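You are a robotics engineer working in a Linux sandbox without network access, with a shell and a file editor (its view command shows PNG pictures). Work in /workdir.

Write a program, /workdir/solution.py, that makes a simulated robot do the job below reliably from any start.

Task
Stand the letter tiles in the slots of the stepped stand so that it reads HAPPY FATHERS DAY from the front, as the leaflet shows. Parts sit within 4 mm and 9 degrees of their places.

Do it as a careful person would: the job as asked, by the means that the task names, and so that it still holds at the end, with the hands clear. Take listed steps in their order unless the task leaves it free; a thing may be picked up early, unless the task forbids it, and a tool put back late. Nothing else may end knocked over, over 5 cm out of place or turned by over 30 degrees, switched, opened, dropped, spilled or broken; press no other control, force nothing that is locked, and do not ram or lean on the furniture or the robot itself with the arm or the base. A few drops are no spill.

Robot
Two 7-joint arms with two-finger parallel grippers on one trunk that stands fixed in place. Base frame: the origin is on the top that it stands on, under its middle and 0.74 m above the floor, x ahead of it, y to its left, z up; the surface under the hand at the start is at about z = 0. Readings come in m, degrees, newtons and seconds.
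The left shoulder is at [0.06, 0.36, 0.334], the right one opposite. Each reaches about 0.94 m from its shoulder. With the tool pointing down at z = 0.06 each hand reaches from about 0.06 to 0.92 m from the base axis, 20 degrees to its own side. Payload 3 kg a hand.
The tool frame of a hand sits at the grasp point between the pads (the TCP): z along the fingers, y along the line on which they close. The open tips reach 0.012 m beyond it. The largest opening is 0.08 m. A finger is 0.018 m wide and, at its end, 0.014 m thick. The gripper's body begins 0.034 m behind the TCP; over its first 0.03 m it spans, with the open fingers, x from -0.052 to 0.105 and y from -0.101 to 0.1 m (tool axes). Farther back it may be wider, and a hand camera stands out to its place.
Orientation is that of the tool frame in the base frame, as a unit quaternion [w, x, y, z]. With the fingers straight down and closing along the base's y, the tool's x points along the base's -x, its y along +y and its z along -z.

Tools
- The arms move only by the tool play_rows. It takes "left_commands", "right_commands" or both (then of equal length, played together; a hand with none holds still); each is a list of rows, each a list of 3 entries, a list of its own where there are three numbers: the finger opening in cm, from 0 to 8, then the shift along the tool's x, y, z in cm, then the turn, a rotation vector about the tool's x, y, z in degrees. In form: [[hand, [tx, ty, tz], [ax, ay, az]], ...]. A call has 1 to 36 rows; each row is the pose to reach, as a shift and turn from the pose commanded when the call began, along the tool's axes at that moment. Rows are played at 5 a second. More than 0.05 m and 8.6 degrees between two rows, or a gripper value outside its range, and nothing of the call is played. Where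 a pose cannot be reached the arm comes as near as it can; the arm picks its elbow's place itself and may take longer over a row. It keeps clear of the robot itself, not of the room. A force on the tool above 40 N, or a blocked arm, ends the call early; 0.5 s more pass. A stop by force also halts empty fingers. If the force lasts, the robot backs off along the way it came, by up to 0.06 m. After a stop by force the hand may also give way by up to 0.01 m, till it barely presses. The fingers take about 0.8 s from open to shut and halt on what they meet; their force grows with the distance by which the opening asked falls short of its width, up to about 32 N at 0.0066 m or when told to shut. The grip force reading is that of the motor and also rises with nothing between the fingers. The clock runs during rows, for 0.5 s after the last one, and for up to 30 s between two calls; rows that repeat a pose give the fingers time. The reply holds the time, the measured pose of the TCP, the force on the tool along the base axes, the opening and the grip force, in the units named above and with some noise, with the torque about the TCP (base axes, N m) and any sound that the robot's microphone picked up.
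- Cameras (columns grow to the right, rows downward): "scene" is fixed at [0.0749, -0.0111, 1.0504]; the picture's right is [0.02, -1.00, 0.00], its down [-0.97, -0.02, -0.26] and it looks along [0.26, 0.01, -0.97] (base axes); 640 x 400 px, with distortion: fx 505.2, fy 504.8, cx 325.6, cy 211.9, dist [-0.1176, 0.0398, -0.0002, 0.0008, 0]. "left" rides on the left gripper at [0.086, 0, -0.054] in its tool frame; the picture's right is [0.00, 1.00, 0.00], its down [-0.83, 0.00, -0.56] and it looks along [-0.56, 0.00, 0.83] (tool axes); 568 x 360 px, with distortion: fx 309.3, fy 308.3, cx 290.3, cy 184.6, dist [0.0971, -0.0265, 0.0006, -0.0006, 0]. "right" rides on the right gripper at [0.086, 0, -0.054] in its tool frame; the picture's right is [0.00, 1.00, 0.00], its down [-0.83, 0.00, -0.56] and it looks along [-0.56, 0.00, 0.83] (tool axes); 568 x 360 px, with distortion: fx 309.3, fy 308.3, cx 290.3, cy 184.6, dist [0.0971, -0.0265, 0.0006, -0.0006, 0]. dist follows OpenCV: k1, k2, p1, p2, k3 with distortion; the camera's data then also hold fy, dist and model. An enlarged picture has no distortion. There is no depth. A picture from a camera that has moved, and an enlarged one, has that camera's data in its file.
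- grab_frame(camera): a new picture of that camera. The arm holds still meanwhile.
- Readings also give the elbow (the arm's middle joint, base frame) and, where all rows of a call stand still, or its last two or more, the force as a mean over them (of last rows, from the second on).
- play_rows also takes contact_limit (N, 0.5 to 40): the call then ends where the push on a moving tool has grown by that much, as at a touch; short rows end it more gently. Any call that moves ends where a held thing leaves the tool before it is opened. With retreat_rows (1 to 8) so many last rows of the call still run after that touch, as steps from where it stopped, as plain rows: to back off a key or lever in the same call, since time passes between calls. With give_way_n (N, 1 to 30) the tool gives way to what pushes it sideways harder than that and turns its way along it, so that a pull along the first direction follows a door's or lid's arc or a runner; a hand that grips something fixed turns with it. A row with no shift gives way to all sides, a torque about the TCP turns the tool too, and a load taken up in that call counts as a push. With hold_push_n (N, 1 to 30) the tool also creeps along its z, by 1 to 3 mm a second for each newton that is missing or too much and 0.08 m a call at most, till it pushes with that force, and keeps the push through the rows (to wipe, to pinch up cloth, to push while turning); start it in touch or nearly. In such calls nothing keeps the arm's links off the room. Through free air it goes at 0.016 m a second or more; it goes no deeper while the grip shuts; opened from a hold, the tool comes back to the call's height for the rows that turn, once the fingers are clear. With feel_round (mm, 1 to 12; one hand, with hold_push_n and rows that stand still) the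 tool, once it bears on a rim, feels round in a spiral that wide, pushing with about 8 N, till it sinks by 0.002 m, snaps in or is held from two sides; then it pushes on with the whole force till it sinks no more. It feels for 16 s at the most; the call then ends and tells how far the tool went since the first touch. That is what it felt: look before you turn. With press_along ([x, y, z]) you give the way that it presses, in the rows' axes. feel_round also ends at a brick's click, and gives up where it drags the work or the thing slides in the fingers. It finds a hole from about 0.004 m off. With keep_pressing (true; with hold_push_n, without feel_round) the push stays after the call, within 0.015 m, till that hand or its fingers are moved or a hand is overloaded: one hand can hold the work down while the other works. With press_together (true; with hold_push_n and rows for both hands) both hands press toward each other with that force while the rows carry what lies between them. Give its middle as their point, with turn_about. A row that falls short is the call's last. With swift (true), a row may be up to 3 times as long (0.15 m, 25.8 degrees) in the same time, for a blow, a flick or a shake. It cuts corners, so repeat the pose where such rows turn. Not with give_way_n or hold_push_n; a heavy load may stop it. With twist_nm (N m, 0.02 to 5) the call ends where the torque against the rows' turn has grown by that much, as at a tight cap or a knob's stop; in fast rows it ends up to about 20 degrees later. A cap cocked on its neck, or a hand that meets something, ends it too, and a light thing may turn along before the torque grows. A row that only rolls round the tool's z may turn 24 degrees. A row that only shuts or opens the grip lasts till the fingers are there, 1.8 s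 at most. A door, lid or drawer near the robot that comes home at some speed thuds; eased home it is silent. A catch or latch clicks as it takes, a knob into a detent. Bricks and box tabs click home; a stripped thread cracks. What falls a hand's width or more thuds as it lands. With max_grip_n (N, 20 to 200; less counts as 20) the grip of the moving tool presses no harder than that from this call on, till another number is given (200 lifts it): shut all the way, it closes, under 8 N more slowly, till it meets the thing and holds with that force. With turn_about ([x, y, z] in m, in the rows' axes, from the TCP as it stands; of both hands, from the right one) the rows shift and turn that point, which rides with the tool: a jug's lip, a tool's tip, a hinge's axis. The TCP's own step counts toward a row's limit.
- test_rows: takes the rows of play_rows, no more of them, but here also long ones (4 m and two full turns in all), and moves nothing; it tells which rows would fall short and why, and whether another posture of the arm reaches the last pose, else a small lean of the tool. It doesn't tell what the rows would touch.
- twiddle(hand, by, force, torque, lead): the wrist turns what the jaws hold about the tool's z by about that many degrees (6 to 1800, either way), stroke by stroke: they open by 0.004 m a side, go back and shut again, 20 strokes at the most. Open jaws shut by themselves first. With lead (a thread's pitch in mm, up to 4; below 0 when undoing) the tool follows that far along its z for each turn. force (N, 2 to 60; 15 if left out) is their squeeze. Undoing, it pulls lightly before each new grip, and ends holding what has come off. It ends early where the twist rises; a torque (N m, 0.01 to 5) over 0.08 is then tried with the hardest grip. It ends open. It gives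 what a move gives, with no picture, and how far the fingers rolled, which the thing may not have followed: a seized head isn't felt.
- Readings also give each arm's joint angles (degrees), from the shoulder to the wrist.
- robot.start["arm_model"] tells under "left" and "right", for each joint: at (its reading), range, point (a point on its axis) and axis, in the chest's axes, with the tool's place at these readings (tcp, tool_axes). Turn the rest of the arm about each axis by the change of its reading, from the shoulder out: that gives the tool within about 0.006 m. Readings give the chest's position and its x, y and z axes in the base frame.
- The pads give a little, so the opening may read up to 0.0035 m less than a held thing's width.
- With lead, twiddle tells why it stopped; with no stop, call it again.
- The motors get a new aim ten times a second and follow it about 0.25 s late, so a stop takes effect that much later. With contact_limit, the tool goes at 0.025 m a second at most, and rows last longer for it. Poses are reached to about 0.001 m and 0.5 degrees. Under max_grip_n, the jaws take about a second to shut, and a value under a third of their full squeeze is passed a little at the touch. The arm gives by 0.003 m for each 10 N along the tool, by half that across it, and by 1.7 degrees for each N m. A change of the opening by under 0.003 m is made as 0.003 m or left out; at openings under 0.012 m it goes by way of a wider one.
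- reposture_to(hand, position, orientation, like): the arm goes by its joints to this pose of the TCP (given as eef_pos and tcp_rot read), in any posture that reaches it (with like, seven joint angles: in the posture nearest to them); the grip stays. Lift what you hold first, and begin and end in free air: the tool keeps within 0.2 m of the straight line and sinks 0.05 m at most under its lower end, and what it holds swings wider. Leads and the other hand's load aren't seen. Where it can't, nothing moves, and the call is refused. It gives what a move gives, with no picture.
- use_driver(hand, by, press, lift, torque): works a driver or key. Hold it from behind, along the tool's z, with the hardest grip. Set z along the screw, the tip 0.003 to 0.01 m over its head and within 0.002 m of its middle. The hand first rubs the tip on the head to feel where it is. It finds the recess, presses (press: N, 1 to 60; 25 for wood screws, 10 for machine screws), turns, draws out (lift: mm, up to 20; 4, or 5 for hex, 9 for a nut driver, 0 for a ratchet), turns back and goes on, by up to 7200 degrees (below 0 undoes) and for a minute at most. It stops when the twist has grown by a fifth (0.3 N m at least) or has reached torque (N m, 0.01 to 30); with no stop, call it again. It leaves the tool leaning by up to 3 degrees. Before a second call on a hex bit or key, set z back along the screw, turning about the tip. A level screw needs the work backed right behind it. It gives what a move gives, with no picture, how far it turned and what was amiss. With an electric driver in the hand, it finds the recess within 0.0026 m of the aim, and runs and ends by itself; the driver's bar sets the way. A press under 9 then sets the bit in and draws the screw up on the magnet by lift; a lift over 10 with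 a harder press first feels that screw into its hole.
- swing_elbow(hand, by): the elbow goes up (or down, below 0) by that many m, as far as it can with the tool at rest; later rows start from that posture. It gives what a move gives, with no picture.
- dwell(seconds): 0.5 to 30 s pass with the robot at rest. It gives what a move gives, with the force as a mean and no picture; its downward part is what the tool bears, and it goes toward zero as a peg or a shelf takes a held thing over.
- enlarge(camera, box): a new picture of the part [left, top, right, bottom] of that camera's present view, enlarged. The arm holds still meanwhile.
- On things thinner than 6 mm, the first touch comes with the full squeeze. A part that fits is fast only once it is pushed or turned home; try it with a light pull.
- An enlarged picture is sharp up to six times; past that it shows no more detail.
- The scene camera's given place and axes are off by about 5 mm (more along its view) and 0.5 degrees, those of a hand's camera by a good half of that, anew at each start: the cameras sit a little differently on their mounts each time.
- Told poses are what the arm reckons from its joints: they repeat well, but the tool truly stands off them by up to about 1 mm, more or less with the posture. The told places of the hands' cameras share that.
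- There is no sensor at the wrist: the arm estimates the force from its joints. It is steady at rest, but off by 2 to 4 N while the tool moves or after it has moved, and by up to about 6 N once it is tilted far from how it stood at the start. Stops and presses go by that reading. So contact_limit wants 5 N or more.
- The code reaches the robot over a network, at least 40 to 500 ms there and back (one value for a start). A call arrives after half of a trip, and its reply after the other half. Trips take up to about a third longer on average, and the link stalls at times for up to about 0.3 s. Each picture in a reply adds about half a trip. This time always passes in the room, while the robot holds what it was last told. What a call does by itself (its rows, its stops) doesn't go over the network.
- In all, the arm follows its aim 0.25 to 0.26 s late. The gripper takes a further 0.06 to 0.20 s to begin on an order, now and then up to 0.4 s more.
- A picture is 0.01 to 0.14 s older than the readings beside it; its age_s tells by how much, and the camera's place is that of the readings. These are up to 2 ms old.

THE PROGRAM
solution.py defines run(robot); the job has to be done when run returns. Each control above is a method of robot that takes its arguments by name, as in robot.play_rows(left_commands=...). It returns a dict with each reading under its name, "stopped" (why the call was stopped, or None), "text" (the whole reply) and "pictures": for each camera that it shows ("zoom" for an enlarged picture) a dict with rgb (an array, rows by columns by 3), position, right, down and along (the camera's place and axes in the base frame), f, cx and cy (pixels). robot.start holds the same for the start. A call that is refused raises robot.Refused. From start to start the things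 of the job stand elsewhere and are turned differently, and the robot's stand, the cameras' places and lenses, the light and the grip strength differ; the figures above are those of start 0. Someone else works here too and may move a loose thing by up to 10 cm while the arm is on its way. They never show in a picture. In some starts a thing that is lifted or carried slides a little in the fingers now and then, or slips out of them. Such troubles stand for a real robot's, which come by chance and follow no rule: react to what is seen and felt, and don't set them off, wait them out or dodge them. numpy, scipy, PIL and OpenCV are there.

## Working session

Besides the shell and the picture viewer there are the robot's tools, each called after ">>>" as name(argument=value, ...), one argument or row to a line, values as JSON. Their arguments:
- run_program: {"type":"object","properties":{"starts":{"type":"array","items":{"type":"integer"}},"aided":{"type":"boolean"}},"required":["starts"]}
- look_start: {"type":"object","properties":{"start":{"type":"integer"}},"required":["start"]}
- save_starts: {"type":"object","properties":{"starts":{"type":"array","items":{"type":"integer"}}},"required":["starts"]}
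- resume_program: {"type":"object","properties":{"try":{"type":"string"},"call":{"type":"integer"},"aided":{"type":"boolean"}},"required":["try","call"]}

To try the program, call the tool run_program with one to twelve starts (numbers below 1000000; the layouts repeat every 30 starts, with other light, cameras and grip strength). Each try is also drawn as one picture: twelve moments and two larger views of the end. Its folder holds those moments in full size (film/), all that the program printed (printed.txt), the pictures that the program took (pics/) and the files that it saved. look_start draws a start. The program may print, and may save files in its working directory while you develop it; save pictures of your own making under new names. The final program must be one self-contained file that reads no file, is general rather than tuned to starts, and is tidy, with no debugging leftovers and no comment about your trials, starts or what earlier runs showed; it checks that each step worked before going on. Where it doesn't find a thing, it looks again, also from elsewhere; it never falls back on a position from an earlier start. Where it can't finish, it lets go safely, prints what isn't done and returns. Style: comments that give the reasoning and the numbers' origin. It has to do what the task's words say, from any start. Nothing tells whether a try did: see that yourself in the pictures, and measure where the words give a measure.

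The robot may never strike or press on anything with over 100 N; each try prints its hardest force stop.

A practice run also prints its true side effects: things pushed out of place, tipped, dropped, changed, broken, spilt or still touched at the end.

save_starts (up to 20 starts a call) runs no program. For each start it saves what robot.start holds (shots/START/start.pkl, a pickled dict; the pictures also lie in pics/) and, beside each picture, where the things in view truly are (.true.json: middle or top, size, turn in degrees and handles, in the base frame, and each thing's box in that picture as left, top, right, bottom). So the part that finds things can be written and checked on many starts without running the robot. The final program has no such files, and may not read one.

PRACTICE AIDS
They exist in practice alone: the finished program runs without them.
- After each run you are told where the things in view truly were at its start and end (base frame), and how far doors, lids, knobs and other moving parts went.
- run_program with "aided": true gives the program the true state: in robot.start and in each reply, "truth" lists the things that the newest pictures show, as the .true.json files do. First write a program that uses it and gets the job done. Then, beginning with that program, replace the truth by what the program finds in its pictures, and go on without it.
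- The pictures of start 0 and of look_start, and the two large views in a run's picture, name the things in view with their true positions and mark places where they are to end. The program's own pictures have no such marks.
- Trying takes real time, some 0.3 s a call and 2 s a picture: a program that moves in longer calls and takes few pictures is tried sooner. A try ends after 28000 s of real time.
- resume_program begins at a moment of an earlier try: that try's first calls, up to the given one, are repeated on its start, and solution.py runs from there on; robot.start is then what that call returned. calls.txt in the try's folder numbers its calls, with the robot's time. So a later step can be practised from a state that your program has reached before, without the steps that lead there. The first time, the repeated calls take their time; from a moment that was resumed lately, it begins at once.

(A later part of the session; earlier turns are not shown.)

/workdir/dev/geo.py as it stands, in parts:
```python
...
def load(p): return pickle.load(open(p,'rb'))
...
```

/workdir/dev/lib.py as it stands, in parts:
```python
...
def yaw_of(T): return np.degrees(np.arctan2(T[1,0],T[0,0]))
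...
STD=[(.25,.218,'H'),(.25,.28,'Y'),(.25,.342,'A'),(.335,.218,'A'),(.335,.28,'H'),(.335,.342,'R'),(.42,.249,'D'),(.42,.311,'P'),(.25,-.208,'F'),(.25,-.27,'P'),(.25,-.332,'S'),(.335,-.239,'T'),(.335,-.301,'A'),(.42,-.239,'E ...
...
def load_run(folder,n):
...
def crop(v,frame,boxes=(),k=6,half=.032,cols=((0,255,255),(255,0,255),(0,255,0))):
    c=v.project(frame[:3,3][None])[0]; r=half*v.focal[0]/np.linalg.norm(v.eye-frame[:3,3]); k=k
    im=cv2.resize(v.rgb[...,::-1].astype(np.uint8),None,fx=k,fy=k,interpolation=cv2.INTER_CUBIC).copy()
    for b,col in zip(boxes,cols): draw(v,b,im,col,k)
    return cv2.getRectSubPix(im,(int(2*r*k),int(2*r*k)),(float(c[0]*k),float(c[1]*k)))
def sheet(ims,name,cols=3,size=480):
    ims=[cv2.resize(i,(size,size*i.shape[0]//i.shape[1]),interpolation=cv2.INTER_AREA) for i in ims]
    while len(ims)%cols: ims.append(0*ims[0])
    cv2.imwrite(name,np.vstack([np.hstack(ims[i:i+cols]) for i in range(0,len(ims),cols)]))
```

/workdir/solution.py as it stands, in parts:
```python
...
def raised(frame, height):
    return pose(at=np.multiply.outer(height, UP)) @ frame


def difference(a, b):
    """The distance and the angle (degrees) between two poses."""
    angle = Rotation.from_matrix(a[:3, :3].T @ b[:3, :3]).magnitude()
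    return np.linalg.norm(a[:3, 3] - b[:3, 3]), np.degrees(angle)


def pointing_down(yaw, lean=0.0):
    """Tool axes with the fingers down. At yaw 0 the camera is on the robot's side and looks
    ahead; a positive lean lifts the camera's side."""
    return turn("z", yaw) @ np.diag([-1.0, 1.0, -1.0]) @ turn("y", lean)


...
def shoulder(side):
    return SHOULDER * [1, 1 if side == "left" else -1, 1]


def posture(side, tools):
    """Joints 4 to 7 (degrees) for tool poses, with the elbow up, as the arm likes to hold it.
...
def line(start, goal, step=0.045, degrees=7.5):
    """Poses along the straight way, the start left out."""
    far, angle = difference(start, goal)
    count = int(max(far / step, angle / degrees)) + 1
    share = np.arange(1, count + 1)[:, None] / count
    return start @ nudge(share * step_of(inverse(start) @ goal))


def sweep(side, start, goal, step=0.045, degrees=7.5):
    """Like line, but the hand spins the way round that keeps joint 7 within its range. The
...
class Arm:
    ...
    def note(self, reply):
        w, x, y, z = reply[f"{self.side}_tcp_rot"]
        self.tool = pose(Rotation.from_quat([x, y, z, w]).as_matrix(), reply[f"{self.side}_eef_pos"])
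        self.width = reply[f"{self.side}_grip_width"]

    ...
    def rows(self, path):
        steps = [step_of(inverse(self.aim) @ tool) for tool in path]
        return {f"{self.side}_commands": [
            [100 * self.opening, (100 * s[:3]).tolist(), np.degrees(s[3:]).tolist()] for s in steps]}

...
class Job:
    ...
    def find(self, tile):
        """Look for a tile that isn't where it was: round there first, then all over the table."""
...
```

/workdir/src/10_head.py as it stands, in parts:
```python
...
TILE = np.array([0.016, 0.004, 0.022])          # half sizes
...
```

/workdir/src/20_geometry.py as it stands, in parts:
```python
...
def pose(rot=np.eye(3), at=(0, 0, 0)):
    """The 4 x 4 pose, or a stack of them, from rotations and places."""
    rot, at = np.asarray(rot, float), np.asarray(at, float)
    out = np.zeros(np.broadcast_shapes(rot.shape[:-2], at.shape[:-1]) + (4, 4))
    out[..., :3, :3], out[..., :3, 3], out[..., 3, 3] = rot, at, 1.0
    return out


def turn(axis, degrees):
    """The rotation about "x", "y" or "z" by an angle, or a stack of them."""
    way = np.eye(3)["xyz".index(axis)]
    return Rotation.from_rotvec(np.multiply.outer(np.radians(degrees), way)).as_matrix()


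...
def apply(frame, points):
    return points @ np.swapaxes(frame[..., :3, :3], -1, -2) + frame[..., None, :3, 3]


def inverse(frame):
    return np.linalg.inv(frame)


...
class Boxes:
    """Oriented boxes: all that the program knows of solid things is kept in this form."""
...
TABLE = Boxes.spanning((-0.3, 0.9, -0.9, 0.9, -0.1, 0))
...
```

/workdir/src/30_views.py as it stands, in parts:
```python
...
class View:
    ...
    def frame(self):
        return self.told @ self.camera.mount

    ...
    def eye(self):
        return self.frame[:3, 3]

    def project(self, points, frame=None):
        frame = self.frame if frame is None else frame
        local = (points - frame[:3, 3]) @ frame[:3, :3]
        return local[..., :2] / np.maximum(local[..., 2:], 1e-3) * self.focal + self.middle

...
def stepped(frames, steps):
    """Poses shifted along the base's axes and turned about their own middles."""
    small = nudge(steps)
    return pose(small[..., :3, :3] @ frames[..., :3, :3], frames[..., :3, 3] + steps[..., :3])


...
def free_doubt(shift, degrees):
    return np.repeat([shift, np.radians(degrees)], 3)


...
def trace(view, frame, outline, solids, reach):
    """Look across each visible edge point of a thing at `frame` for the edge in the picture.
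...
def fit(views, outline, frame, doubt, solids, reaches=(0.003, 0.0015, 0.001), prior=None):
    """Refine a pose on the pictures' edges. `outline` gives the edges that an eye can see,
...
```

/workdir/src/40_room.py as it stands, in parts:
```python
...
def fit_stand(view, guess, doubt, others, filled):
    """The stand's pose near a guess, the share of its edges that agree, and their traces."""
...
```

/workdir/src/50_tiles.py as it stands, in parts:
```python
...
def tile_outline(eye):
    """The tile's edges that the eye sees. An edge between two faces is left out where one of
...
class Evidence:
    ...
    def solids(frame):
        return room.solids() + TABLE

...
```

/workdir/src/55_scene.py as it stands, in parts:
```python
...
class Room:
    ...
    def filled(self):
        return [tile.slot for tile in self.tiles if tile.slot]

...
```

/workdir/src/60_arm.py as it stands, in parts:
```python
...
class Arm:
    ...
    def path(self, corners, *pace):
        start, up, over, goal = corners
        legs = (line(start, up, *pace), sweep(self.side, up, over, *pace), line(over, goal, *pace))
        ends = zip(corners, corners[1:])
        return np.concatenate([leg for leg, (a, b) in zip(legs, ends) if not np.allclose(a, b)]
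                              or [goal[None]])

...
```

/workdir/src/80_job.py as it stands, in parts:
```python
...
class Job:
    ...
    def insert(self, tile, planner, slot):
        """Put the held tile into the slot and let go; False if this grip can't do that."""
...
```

View /tmp/o.png

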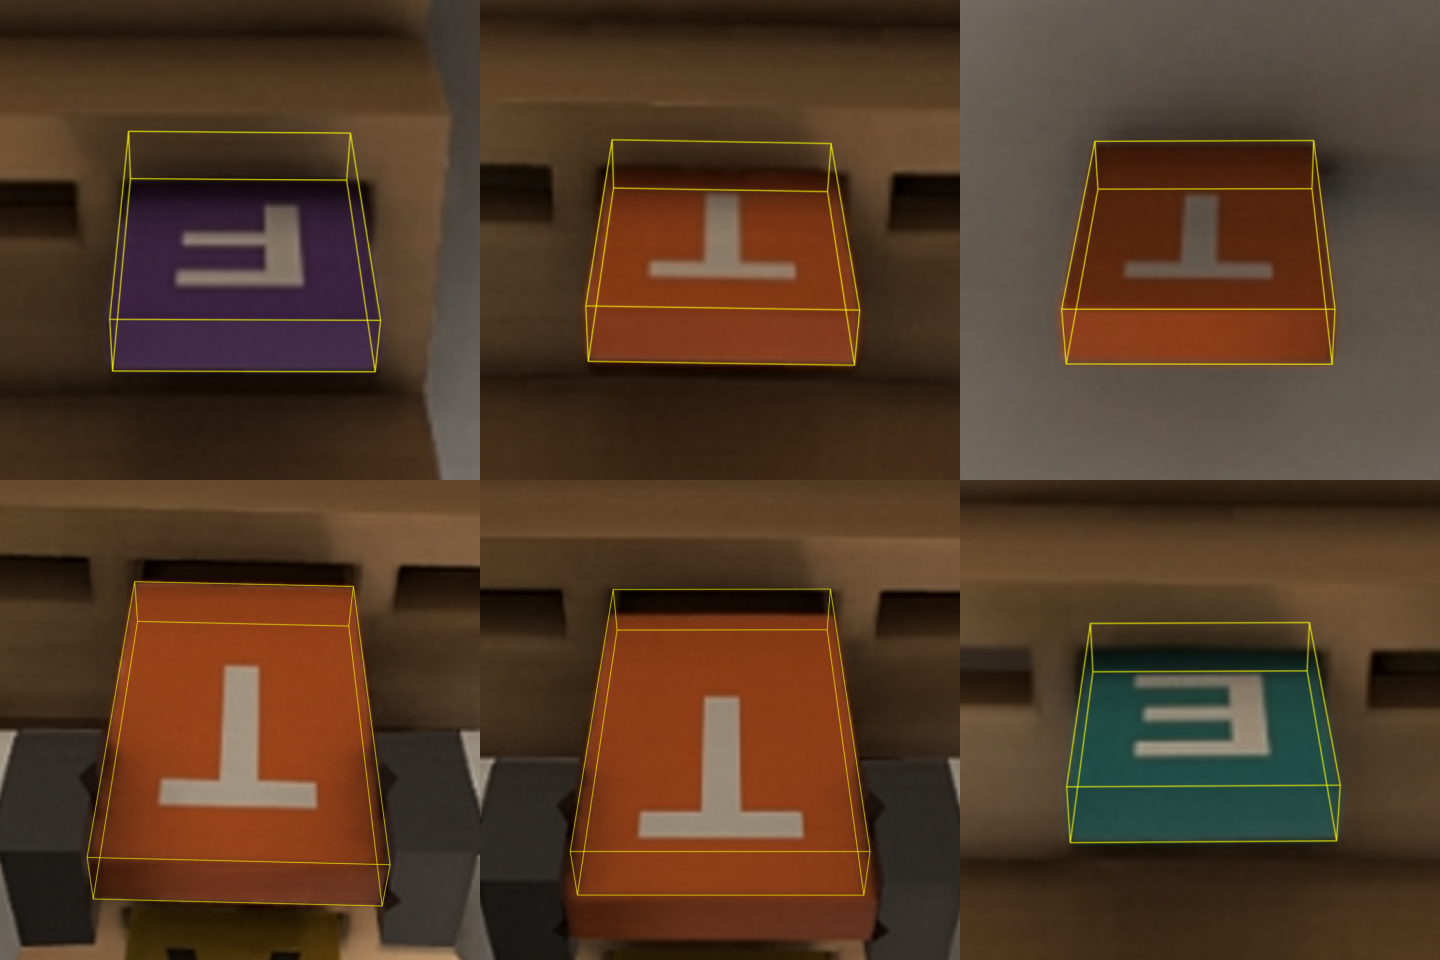

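```bash
cd /workdir; cat > /tmp/a.py <<'E'
import sys,re; sys.path.insert(0,'dev')
from lib import *
from scipy.optimize import least_squares
F='runs/012_start0'
def run1(n,z):
    v,r=load_run(F,n); f=v.fit
    t=min(r.tiles,key=lambda t:np.linalg.norm(t.frame[:3,3]-f[:3,3])); t.resting=False
    pts,pix,nor,ok=trace(v,f,tile_outline(apply(inverse(f),v.eye[None])[0]),r.solids()+TABLE,0.001)
    def res(x):
        T=pose(turn('z',x[2]),(x[0]/1000,x[1]/1000,z)); p=pts/TILE*(TILE+np.r_[x[3:6]]/1000)
        return np.r_[((v.project(apply(T,p))-pix)*nor).sum(1)*ok,0.05*x[3:6]]
    s=least_squares(res,np.r_[f[:2,3]*1000,yaw_of(f),0,0,0],loss='cauchy',f_scale=.3)
    st=fit_stand(v,r.stand,np.array([.003,.003,.003,.002,.002,.02]),Boxes(f,TILE),r.filled())
    print(n,t.letter,v.d['side'],'dhalf',s.x[3:6].round(2),'rms %.2f'%np.sqrt(np.mean(np.minimum(s.fun**2,1))),'zfit %.1f'%((f[2,3]-z)*1000),'stand z %.1f %.2f'%(st[0][2,3]*1000,st[1]))
for n in (60,90,103,116,129,132): run1(n,.022)
for n in (64,69,73,77,95,108,121,136,141): run1(n,.061)
E
python3 /tmp/a.py; python3 -c "
import json;d=json.load(open('/workdir/shots/0/pics/000_scene.true.json'));print([t for t in (d if isinstance(d,list) else d['things']) if 'tile' in t['name']][:2])"
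```

```text
60 F left dhalf [-0.27 -0.25  0.16] rms 0.10 zfit -2.5 stand z 1.2 1.00
90 T left dhalf [-0.38 -0.24  0.79] rms 0.11 zfit -2.5 stand z 1.3 0.00
103 T left dhalf [-0.29 -0.22 -0.28] rms 0.16 zfit -3.0 stand z -1.0 0.15
116 T left dhalf [-0.47 -0.31  0.97] rms 0.12 zfit -3.2 stand z 1.2 0.15
129 T left dhalf [-0.3  -0.14 -0.09] rms 0.14 zfit -2.4 stand z 1.3 1.00
132 E left dhalf [-0.37 -0.31  0.96] rms 0.14 zfit -2.6 stand z 0.7 0.20
64 F left dhalf [  3.67   0.41 -33.7 ] rms 0.34 zfit -3.3 stand z 0.1 0.97
69 F left dhalf [  3.77   0.41 -34.18] rms 0.30 zfit -3.5 stand z -0.1 0.97
73 F left dhalf [ 0.92 -0.31 -9.09] rms 0.31 zfit -2.9 stand z 0.1 0.97
77 F left dhalf [ 0.37 -0.37 -4.87] rms 0.32 zfit -2.9 stand z -0.4 0.97
95 T left dhalf [ 0.32  0.09 -4.9 ] rms 0.17 zfit -2.2 stand z -0.3 0.94
108 T left dhalf [-0.1  -0.03 -1.78] rms 0.12 zfit -2.4 stand z -0.5 0.93
121 T left dhalf [-0.02  0.06 -2.55] rms 0.14 zfit -2.1 stand z -0.5 0.91
136 E left dhalf [-0.17 -0.1  -1.17] rms 0.16 zfit -2.3 stand z -0.5 0.98
141 E left dhalf [  1.34  -0.14 -11.67] rms 0.36 zfit -2.1 stand z -0.4 0.97
[{'name': 'letter tile', 'centre': [0.25, 0.218, 0.027], 'size': [0.032, 0.008, 0.044], 'yaw': -90.0, 'tilt': 0, 'foot_top_z': [0.005, 0.049], 'box': [206, 248, 227, 255]}, {'name': 'letter tile', 'centre': [0.335, -0.301, 0.027], 'size': [0.032, 0.008, 0.044], 'yaw': -90.0, 'tilt': 0, 'foot_top_z': [0.005, 0.049], 'box': [458, 213, 478, 221]}]
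```

```bash
cd /workdir; cat > /tmp/a.py <<'E'
import sys,re; sys.path.insert(0,'dev')
from lib import *
from scipy.optimize import least_squares
F='runs/012_start0'
L=open(F+'/log.txt').read().split('\n')
def run1(n,z):
    v,r=load_run(F,n); f=v.fit
    t=min(r.tiles,key=lambda t:np.linalg.norm(t.frame[:3,3]-f[:3,3])); t.resting=False
    pts,pix,nor,ok=trace(v,f,tile_outline(apply(inverse(f),v.eye[None])[0]),r.solids()+TABLE,0.001)
    def res(x):
        T=pose(turn('z',x[2]),(x[0]/1000,x[1]/1000,z)); p=pts/TILE*(TILE+np.r_[x[3:5],0]/1000)
        return np.r_[((v.project(apply(T,p))-pix)*nor).sum(1)*ok,0.05*x[3:5]]
    s=least_squares(res,np.r_[f[:2,3]*1000,yaw_of(f),0,0],loss='cauchy',f_scale=.3)
    tr=min(STD,key=lambda q:np.linalg.norm(np.array(q[:2])-f[:2,3]))
    print(n,t.letter,v.d['side'],'dist %.0f'%(1000*np.linalg.norm(v.eye-f[:3,3])),'dhalf',s.x[3:5].round(2),'rms %.2f'%np.sqrt(np.mean(np.minimum(s.fun**2,1))),'err',(s.x[:2]-np.array(tr[:2])*1000).round(1),'free',((f[:3,3]-(*tr[:2],z))*1000).round(1),'yaw %.1f'%(s.x[2]%180-90))
for i,l in enumerate(L):
    if 'CHOOSE (' in l and re.search(r' 27\.\] z\[ ?-?0',l):
        for m in L[i+1:i+30]:
            k=re.search(r'tile v(\d+)',m)
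            if k: run1(int(k.group(1)),.027); break
E
python3 /tmp/a.py
```

```text
14 H right dist 179 dhalf [ 0.17 -0.35] rms 0.48 err [ 1.3 -0.5] free [ 1.9 -0.6 -0.2] yaw -0.8
14 H right dist 179 dhalf [ 0.17 -0.35] rms 0.48 err [ 1.3 -0.5] free [ 1.9 -0.6 -0.2] yaw -0.8
17 Y right dist 152 dhalf [0.09 0.34] rms 0.46 err [-0.6 -0.6] free [-0.2 -0.6  0. ] yaw -0.5
21 A right dist 181 dhalf [-0.05  0.06] rms 0.33 err [ 0.1 -0.6] free [ 0.1 -0.6 -0. ] yaw -1.0
37 P left dist 188 dhalf [ 0.29 -0.3 ] rms 0.55 err [-0.3 -0.6] free [-0.9 -0.6 -0.1] yaw 0.3
41 F left dist 156 dhalf [-0.15 -0.03] rms 0.18 err [ 1.5 -1.3] free [ 1.6 -1.3 -0.1] yaw 0.5
78 T left dist 154 dhalf [-0.13  0.02] rms 0.35 err [ 1.4 -1.7] free [ 1.5 -1.7 -0.1] yaw 0.8
130 E left dist 164 dhalf [-0.39  0.07] rms 0.38 err [-0.5 -0.5] free [-0.3 -0.9 -0.1] yaw 0.5
172 S left dist 156 dhalf [-0.3 -0.6] rms 0.29 err [2.1 0.6] free [ 2.1  0.7 -0.5] yaw 0.9
196 A right dist 190 dhalf [-0.3  -0.33] rms 0.13 err [-0.9  1. ] free [-0.2  1.  -0.3] yaw -0.6
207 A left dist 169 dhalf [-0.17 -0.58] rms 0.27 err [1.4 0.7] free [ 0.8  0.6 -0.4] yaw 0.7
259 R right dist 169 dhalf [-0.26 -0.47] rms 0.30 err [-1.   1.6] free [-0.6  1.8 -0.4] yaw -0.2
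259 R right dist 169 dhalf [-0.26 -0.47] rms 0.30 err [-1.   1.6] free [-0.6  1.8 -0.4] yaw -0.2
295 D right dist 163 dhalf [-0.28  0.  ] rms 0.17 err [-1.1  1.9] free [-0.2  1.9 -0.5] yaw -0.4
295 D right dist 163 dhalf [-0.28  0.  ] rms 0.17 err [-1.1  1.9] free [-0.2  1.9 -0.5] yaw -0.4
326 Y right dist 171 dhalf [ 0.02 -0.02] rms 0.48 err [0.6 0.1] free [ 0.5  0.2 -0.1] yaw -0.5
364 H right dist 163 dhalf [-0.39  0.1 ] rms 0.35 err [-0.3  1.2] free [ 0.3  0.8 -0.3] yaw -0.7
376 P left dist 172 dhalf [-0.1   0.19] rms 0.47 err [ 0.7 -1.2] free [ 0.6 -1.3 -0. ] yaw -1.5
```

```bash
cd /workdir; grep -v test: runs/012_start0/log.txt | sed -n '1,75p' | cut -c1-130; python3 -c "
import json,pickle,numpy as np
d=json.load(open('/workdir/shots/0/pics/000_scene.true.json'));print([t for t in d if 'tile' not in t['name']])
for n in (6,14):
    T=pickle.load(open('runs/012_start0/v%03d.pkl'%n,'rb'))['room']['stand']; print(T[:3,3],np.degrees(np.arctan2(T[1,0],T[0,0])))"
```

```text
     6   stand v1 0.96 [ 0.2 -0.7  0. ] [ 0.   0.  -0.2]
    20   stand v1 1.00 [ 0.2 -1.6 -4.8] [-0. -0. -0.]
    20   stand v3 1.00 [-1.8 -0.9 -4. ] [-0.1 -0.1  0. ]
    20   stand v4 0.99 [ 3.  -2.4 -3.6] [-0.2 -0.  -0.6]
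    20   stand v5 1.00 [ 1.7  0.7 -4.6] [-0.4 -0.2 -0.1]
    20 calibrate True [ 3.1 -1.3 -4.1] [-0.2 -0.   0.3] [364.  -4.   0.] z[ 0.  0. 10.] y[-10.   1.   0.]
    38   stand v8 0.99 [ 0.2 -0.4  0. ] [ 0.   0.  -0.2]
    49   stand v8 1.00 [-0.  -1.5 -3.6] [-0.3  0.2 -0.1]
    49   stand v9 1.00 [ 2.6 -0.9 -3.6] [-0.4 -0.2 -0.3]
    49   stand v10 0.99 [-1.6 -3.9 -3.3] [-0.2  0.1 -0.2]
    49   stand v11 1.00 [-1.1  0.6 -4.9] [ 0.   0.2 -0.2]
    49 calibrate True [-1.3 -0.5 -4.3] [ 0.1  0.4 -0.6] [364.  -5.   0.] z[ 0.  0. 10.] y[-10.   1.   0.]
    56 search Y ['0.84 [ 421. -300.   27.]', '0.79 [251. 282.  27.]']
    56 search T ['0.81 [ 335. -239.   27.]']
    56 search S ['0.82 [ 252. -333.   27.]']
    56 search R ['0.85 [336. 344.  27.]']
    56 search P ['0.86 [ 251. -270.   27.]', '0.83 [421. 312.  27.]']
    56 search H ['0.89 [336. 282.  27.]', '0.85 [250. 220.  27.]']
    56 search F ['0.79 [ 250. -209.   27.]']
    56 search E ['0.90 [ 420. -238.   27.]']
    56 search D ['0.81 [420. 250.  27.]']
    56 search A ['0.79 [251. 344.  27.]', '0.77 [ 336. -300.   27.]', '0.67 [335. 220.  27.]']
    72 CHOOSE (0, 0) H [336. 282.  27.] z[ 0.  0. 10.] y[10. -0.  0.] read right x lean 10 front g179 slot
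    78   play ended [  -8.4 -171.6  -70.2] [ 0.2  1.4 -0.3] [-2.6, 2.0, -0.4] [-54.8, -22.7, 117.3, 130.9, 20.6, 36.7, 50.0]
    78 MISHAP the arm stopped on its way
    80 CHOOSE (0, 0) H [336. 282.  27.] z[ 0.  0. 10.] y[10. -0.  0.] read right x lean 20 blind g207 slot
    91   tile v14 0.95 [ 2.7  1.4 -0.2] [ 2.  -1.3  1.3]
   106   tile v15 0.73 [ 0.5 -1.8 -2. ] [-1.5  1.  -0.2]
   112   tile v16 0.98 [-3.1 -0.7 -2.4] [-0.7  0.2 -1.3]
   112 MISHAP the right arm has no way out
   112 MISHAP the right arm has no way out
   112 MISHAP the right arm has no way out
   112 MISHAP the right arm has no way out
   112 MISHAP the right arm has no way out
   112 MISHAP the right arm has no way out
   112 MISHAP the right arm has no way out
   112 MISHAP the right arm has no way out
   112 MISHAP the right arm has no way out
   112 MISHAP the right arm has no way out
   112 MISHAP the right arm has no way out
   112 MISHAP the right arm has no way out
   112 MISHAP the right arm has no way out
   112 MISHAP the right arm has no way out
   112 CHOOSE (0, 4) Y [251. 282.  27.] z[ 0.  0. 10.] y[10.  0.  0.]  right y lean 20 blind g639 slot
   172   tile v17 0.81 [ 2.6 -0.9  0. ] [ 0.3 -0.   1.1]
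   186   tile v18 0.88 [-0.8 -0.4 -0.7] [-0.  -0.6 -1.5]
   186   stand v18 0.98 [-0.4 -0.1 -0.5] [-0.2  0.1 -1.1]
   189   tile v19 1.00 [-0.6  0.1  0.2] [-0.1 -1.5 -0.1]
   189   stand v19 0.90 [ 0.1  0.4 -0.1] [-0.1  0.1 -1.1]
   195   tile v20 0.90 [ 0.5 -0.  -0.1] [ 0.7 -0.9  1.1]
   195   claim Y (0, 4) False
   195 CHOOSE (0, 1) A [335. 220.  27.] z[ 0.  0. 10.] y[10. -0.  0.] read right y lean 20 blind g645 slot
   208   tile v21 0.91 [ 2.3  0.6 -0. ] [-0.4 -0.1  0.1]
   222   tile v22 0.97 [-0.6 -0.6  0. ] [ 0.9 -0.1 -0.9]
   222   stand v22 0.99 [ 1.2 -0.2 -0.5] [ 0.   0.1 -0.9]
   225   tile v23 0.90 [-0.4  0.8 -0.2] [-0.4  0.4  0.5]
   225   stand v23 0.99 [ 1.1  0.4 -0.9] [-0.  0. -1.]
   230   tile v24 0.90 [ 0.6  0.  -0.3] [ 1.3 -0.7  0.1]
   230   claim A None True
   241 CHOOSE (0, 1) A [320. -38.  88.] z[ 0. -0. 10.] y[-10.   1.   0.] read right x lean 10 front g179 slot
   249   tile v25 0.98 [-1.3  0.4 -0.2] [-2.6  0.  -0.2]
   257   tile v26 1.00 [-0.5 -0.2  0.4] [ 2.4  0.2 -0.2]
   257   stand v26 0.99 [ 0.2 -0.4 -0.5] [-0.1 -0.1 -1. ]
   260   tile v27 1.00 [-0.1  0.1  0.1] [-0.1  0.1  0.2]
   260   stand v27 0.99 [ 0.2 -0.3 -0.2] [-0.1 -0.1 -1. ]
   261   STOP stopped in row 3 (right hand): the force on the tool changed by as muc None
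   261   play ended [-1.3  0.3 -7.2] [0.1 0.  0.2] [-0.1, 1.1, -2.5] [32.9, 4.0, 16.7, 151.2, 11.4, 29.2, -132.4]
   262   tile v28 1.00 [ 0.1  0.3 -0.1] [ 0.7  0.1 -0.2]
   262   stand v28 0.97 [ 0.1 -0.3 -0.3] [-0.1 -0.1 -1. ]
   264   STOP stopped in row 3 (right hand): the force on the tool changed by as muc None
   264   play ended [-1.1 -0.4 -7.1] [-0.4 -0.2 -0. ] [-0.1, 1.3, -2.3] [33.0, 4.1, 16.8, 151.1, 9.9, 29.1, -131.4]
   265   tile v29 1.00 [0.  0.3 0.1] [ 0.9 -0.3 -0.4]
   265   stand v29 0.99 [ 0.2 -0.3 -0.5] [-0.1 -0.1 -1. ]
   267   STOP stopped in row 3 (right hand): the force on the tool changed by as muc None
   267   play ended [-1.4  0.5 -7.3] [ 0.2  0.4 -0.2] [0.1, 1.1, -0.9] [33.0, 3.7, 17.0, 151.8, 8.3, 27.8, -130.4]Traceback (most recent call last):
  File "<string>", line 3, in <module>
    d=json.load(open('/workdir/shots/0/pics/000_scene.true.json'));print([t for t in d if 'tile' not in t['name']])
                                                                                                        ~^^^^^^^^
TypeError: string indices must be integers, not 'str'
```

```bash
cd /workdir; python3 -c "
import json,pickle,numpy as np
d=json.load(open('/workdir/shots/0/pics/000_scene.true.json'));print([t for t in d['things'] if 'tile' not in t['name']])
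for n in (6,14):
    T=pickle.load(open('runs/012_start0/v%03d.pkl'%n,'rb'))['room']['stand']; print(T[:3,3],np.degrees(np.arctan2(T[1,0],T[0,0])))"; cat dev/t_stand.py; ls runs/010_start12 | head -30
```

```text
[{'name': 'letter stand', 'centre': [0.363, -0.005, 0.039], 'size': [0.294, 0.138, 0.078], 'yaw': 83.0, 'tilt': 0, 'foot_top_z': [0.0, 0.078], 'box': [247, 162, 399, 246]}]
[ 0.36377332 -0.00376689  0.        ] 82.05619285520486
[ 0.36361849 -0.00498081  0.        ] 83.07674430154671
from lib import *
out={}
for s in STARTS:
    tr=json.load(open(W+f'runs/010_start{s}/truth.json'))['start']; st=tr[0]
    for side in('right','left'):
        cam=Camera(); V={n:load_view(W+f'runs/010_start{s}/{side}_{n}.pkl',side,cam) for n in('top','c0','c1','c2','r0','r1')}
        t0=time.time()
        l=np.log(blur(V['top'].rgb,2)+1).reshape(-1,3); cam.cast=np.median(l-l[:,1:2],0)
        T,sh,_=find_stand(V['top'],Boxes()); t1=time.time()
        vs=[V[n] for n in('top','c0','c1','c2')]; trs=[]; shs=[]
        for v in vs:
            F,a,t=find_stand(v,Boxes(),near=T,doubt=free_doubt(.005,.5)); trs+=t; shs.append(a)
        T2,M,sh2=adjust(vs,trs,T,level_doubt(.01,2),free_doubt(.004,.4)); cam.mount=M
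        print(s,side[0],cam.cast[::2],'share',np.round([sh]+shs+[sh2],2),'err',((T2[:2,3]-st['centre'][:2])*1000).round(1),'%.2f'%(yaw_of(T2)-st['yaw']),'mount',(M[:3,3]*1000).round(1),Rotation.from_matrix(M[:3,:3]).as_rotvec(degrees=True).round(2),'t %.1f %.1f'%(t1-t0,time.time()-t1))
        out[s,side]=(M,cam.cast,T2)
pickle.dump(out,open('cal.pkl','wb'))
calls.txt
film
film.png
left_c0.pkl
left_c0.png
left_c1.pkl
left_c1.png
left_c2.pkl
left_c2.png
left_r0.pkl
left_r0.png
left_r1.pkl
left_r1.png
left_top.pkl
left_top.png
pics
printed.txt
right_c0.pkl
right_c0.png
right_c1.pkl
right_c1.png
right_c2.pkl
right_c2.png
right_leaf.pkl
right_leaf.png
right_r0.pkl
right_r0.png
right_r1.pkl
right_r1.png
right_top.pkl
```

```bash
cd /workdir; grep -n -B3 FOUND runs/012_start0/log.txt | grep -e match -e FOUND | cut -c1-120 | awk '/match/{m=$0} /FOUND/{print m; print}' | head -30
```

```text
1018-  1263   match [193, 194, 195] 0.83 [387. 114.  59.] z[  0.  -0. -10.] y[-10.   1.  -0.]
1020:  1263 FOUND S [387. 114.  59.] z[-0.  0. 10.] y[-10.   1.  -0.] True
1086-  1349   match [205, 204, 206] 0.87 [263. 126.   2.] z[ 9. -5. -0.] y[  0.   0. -10.]
1088:  1349 FOUND A [263. 126.   2.] z[ 9. -5. -0.] y[  0.   0. -10.] True
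1405-  2101   match [318, 319, 317] 0.24 [ 519. -367.   23.] z[ -1. -10.  -3.] y[-8. -1.  6.]
1407:  2101 FOUND D [ 518. -369.   22.] z[ 0.  0. 10.] y[9. 4. 0.] True
1434-  2142   match [324, 325, 323] 0.33 [ 523. -371.   16.] z[-4.  9. -0.] y[-5. -2. -9.]
1436:  2142 FOUND D [ 518. -370.   22.] z[-0. -0. 10.] y[9. 4. 0.] True
1627-  2480   match [361, 363, 362] 0.93 [524. 166.   3.] z[7. 7. 0.] y[-0. -0. 10.]
1629:  2480 FOUND H [524. 166.   3.] z[7. 7. 0.] y[-0. -0. 10.] True
1680-  2579   match [373, 374, 372] 0.98 [256. -89.   3.] z[10. -1.  0.] y[-0. -0. 10.]
1682:  2579 FOUND H [256. -89.   4.] z[10. -1.  0.] y[  0.  -0. -10.] True
1771-  2755   match [394, 395, 396] 0.89 [ 361. -124.   60.] z[  0.  -0. -10.] y[10. -1.  0.]
1773:  2755 FOUND F [ 360. -124.   61.] z[-0.  0. 10.] y[-10.   1.  -0.] True
1892-  2944   match [426, 427, 425] 0.95 [255. -90.   3.] z[10. -0.  0.] y[-0. -0. 10.]
1894:  2944 FOUND H [255. -90.   4.] z[10. -1. -0.] y[ -0.   0. -10.] True
2144-  3238   match [468, 469, 470] 0.41 [537. 106.   7.] z[ -1. -10.   1.] y[-7.  1.  7.]
2146:  3238 FOUND D [538. 105.   4.] z[ 1. 10.  0.] y[  0.   0. -10.] True
```

```bash
cd /workdir; cat > /tmp/a.py <<'E'
import sys,re; sys.path.insert(0,'dev')
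from lib import *
from scipy.optimize import least_squares
F='runs/012_start0'
def multi(ns):
    V=[load_run(F,n) for n in ns]; f=V[0][0].fit; r=V[0][1]
    out=[]
    for v,_ in V:
        g,sh,tr=fit([v],tile_outline,f,free_doubt(.002,2),lambda fr:r.solids()+TABLE,(.002,.001,.001))
        out.append((v,tr[0]))
    def res(x):
        R=[]
        for i,(v,(pts,pix,nor,ok)) in enumerate(out):
            T=stepped(f,np.r_[(x[:3]+x[9+3*i:12+3*i])/1000,np.radians(x[3:6])]); p=pts/TILE*(TILE+x[6:9]/1000)
            R.append(((v.project(apply(T,p))-pix)*nor).sum(1)*ok)
        return np.r_[np.concatenate(R),0.05*x[6:9],.5*x[9:]]
    s=least_squares(res,np.zeros(18),loss='cauchy',f_scale=.3)
    print(ns,'dhalf',s.x[6:9].round(2),'z %.1f'%(f[2,3]*1000+s.x[2]),'rms %.2f'%np.sqrt(np.mean(np.minimum(s.fun**2,1))),s.x[9:].round(1))
for ns in ([205,204,206],[361,363,362],[373,374,372],[426,427,425],[394,395,396],[193,194,195]): multi(ns)
v,r=load_run(F,373); v2,_=load_run(F,85)
a=crop(v,v.fit,k=10,half=.03); b=crop(v2,v2.fit,k=8,half=.03)
sheet([a,b],'/tmp/o.png',2,700)
E
python3 /tmp/a.py
```

```text
[205, 204, 206] dhalf [-0.03 -5.88 -0.36] z 8.3 rms 0.22 [-0.1 -0.2  0.3  0.3 -0.1 -0.2 -0.2  0.4 -0. ]
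[361, 363, 362] dhalf [-0.16 -0.29 -0.14] z 2.9 rms 0.15 [-0.5  0.   0.   0.1 -0.1 -0.1  0.2  0.1  0.1]
[373, 374, 372] dhalf [-0.21 -0.44 -0.21] z 2.2 rms 0.20 [-0.2 -0.1  0.1 -0.1  0.2 -0.3  0.3 -0.   2.2]
[426, 427, 425] dhalf [-0.11 -0.78 -0.08] z 3.9 rms 0.23 [-0.1 -0.5  0.2  0.3  0.1 -0.1 -0.2  0.2 -0.1]
[394, 395, 396] dhalf [-0.15 -0.11 -0.93] z 61.2 rms 0.39 [-0.1  0.1 -0.  -0.1 -0.6  0.3  0.9  0.2 -1.9]
[193, 194, 195] dhalf [ -0.22  -0.03 -21.48] z 81.2 rms 0.32 [-0.2  0.1 -0.1 -0.1 -0.4  0.2  0.8  0.2 -0.1]
```

```bash
cd /workdir
cat src/[1-6]*.py > solution.py; cat >> solution.py <<'E'

np.set_printoptions(precision=1, suppress=True, linewidth=200)
def run(robot):
    LOG=open('log.txt','w')
    def log(*a): print(*a,file=LOG,flush=True)
    L,R=Arm(robot,'left'),Arm(robot,'right')
    last={}
    def show(tag,rep,a):
        log(tag,'t%.1f'%rep['clock'],np.array(rep[a.side+'_eef_pos'])*1000,rep[a.side+'_joint angles'],'F',rep[a.side+'_contact_force'],str(rep.get('stopped'))[:40])
    def rep_to(a,tool,text=False):
        q4,q5,q6,q7=posture(a.side,tool[None])[:,0]; out=tool[:3,3]-shoulder(a.side)
        az=-np.sign(shoulder(a.side)[1])*np.degrees(np.arctan2(out[1],out[0]))
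        like=[float(v) for v in (az,0,0,q4,0,q6,q7)]
        x,y,z,w=Rotation.from_matrix(tool[:3,:3]).as_quat()
        try: rep=robot.reposture_to(hand=a.side,position=tool[:3,3].tolist(),orientation=[w,x,y,z],like=like)
        except robot.Refused as e: log('refused',e); return
        a.note(rep); a.aim=tool; log('like',np.array(like)); show('reposture',rep,a)
        if text: log(rep['text'][:700])
    def play(a,path,tag,**k):
        for i in range(0,len(path),20):
            part=path[i:i+20]; rep=robot.play_rows(**a.rows(part),**k); a.note(rep)
            ok=not rep['stopped'] and difference(a.tool,part[-1])[0]<.003
            a.aim=part[-1] if ok else a.tool
            if not ok: break
        show(tag,rep,a)
        if not ok and not rep['stopped']: log(rep['text'][:400])
        return ok
    park=lambda a: pose(pointing_down(0),np.array([.28,.74,.4])*np.sign(shoulder(a.side)))
    ready=lambda a: pose(pointing_down(0),np.array([.38,.06,.4])*np.sign(shoulder(a.side)))
    for a in (L,R):
        play(a,line(a.aim,pose(a.aim[:3,:3],np.r_[a.aim[:2,3],.4])),'up'); rep_to(a,park(a),a is L)
    for a,s in((R,1),(L,-1)):
        rep_to(a,ready(a))
        for x,y in((.25,.218),(.25,.28),(.25,.342),(.335,.342),(.42,.311),(.2,.342)):
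            for lean in(0,10,20,30):
                for yaw in (0,180):
                    goal=pose(pointing_down(yaw,lean if yaw==0 else -lean),(x,s*y,.047)); over=raised(goal,.1)
                    p=np.r_[sweep(a.side,a.aim,over,.1,15),goal[None]]
                    t=robot.test_rows(**a.rows(p))['text']
                    if yaw==0 or lean==0: log(a.side,x,s*y,yaw,lean,'ok' if 'fall short' not in t else t[t.find('(')+1:][:100])
        over=pose(pointing_down(0,10),(.335,s*.28,.16))
        play(a,sweep(a.side,a.aim,over),'over rack')
        over=pose(pointing_down(172),(.366,-.043,.19))
        play(a,sweep(a.side,a.aim,over),'over stand')
        for swing in (0,1):
            if swing:
                rep=robot.swing_elbow(hand=a.side,by=.3); a.note(rep); show('swing',rep,a); log(rep['text'][:200])
            for limit,step in((6,.01),(6,.01),(6,.002),(8,.01),(8,.002),(10,.01),(5,.002)):
                play(a,line(a.aim,over,.005),' up')
                play(a,np.r_[over[None],line(over,raised(over,-.014),step)],'down %d %.3f'%(limit,step),contact_limit=limit)
        play(a,line(a.aim,raised(over,.21)),'up'); rep_to(a,park(a))
E
```

```text
(no output)
```

>>> run_program(
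  starts=[0],
  aided=true,
)

```text
start 0: the program ran to its end; ended at 139 s after 170 calls; force stops 0; side effects: none; picture: runs/013_start0/film.png
truly, at the start (base frame, m): letter stand middle [0.363, -0.005, 0.039], turned 83.0 degrees; letter tile middle [0.25, 0.218, 0.027], turned -90.0 degrees; letter tile middle [0.335, -0.301, 0.027], turned -90.0 degrees; letter tile middle [0.42, 0.311, 0.027], turned -90.0 degrees; letter tile middle [0.25, -0.27, 0.027], turned -90.0 degrees; letter tile middle [0.25, 0.28, 0.027], turned -90.0 degrees; letter tile middle [0.25, -0.208, 0.027], turned -90.0 degrees; letter tile middle [0.335, 0.218, 0.027], turned -90.0 degrees; letter tile middle [0.335, -0.239, 0.027], turned -90.0 degrees; letter tile middle [0.335, 0.28, 0.027], turned -90.0 degrees; letter tile middle [0.42, -0.239, 0.027], turned -90.0 degrees; letter tile middle [0.335, 0.342, 0.027], turned -90.0 degrees; letter tile middle [0.25, -0.332, 0.027], turned -90.0 degrees; letter tile middle [0.42, 0.249, 0.027], turned -90.0 degrees; letter tile middle [0.25, 0.342, 0.027], turned -90.0 degrees; letter tile middle [0.42, -0.301, 0.027], turned -90.0 degrees
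truly, at the end (base frame, m): letter stand middle [0.363, -0.005, 0.039], turned 83.0 degrees; letter tile middle [0.25, 0.218, 0.027], turned -90.0 degrees; letter tile middle [0.335, -0.301, 0.027], turned -90.0 degrees; letter tile middle [0.42, 0.311, 0.027], turned -90.0 degrees; letter tile middle [0.25, -0.27, 0.027], turned -90.0 degrees; letter tile middle [0.25, 0.28, 0.027], turned -90.0 degrees; letter tile middle [0.25, -0.208, 0.027], turned -90.0 degrees; letter tile middle [0.335, 0.218, 0.027], turned -90.0 degrees; letter tile middle [0.335, -0.239, 0.027], turned -90.0 degrees; letter tile middle [0.335, 0.28, 0.027], turned -90.0 degrees; letter tile middle [0.42, -0.239, 0.027], turned -90.0 degrees; letter tile middle [0.335, 0.342, 0.027], turned -90.0 degrees; letter tile middle [0.25, -0.332, 0.027], turned -90.0 degrees; letter tile middle [0.42, 0.249, 0.027], turned -90.0 degrees; letter tile middle [0.25, 0.342, 0.027], turned -90.0 degrees; letter tile middle [0.42, -0.301, 0.027], turned -90.0 degrees
```

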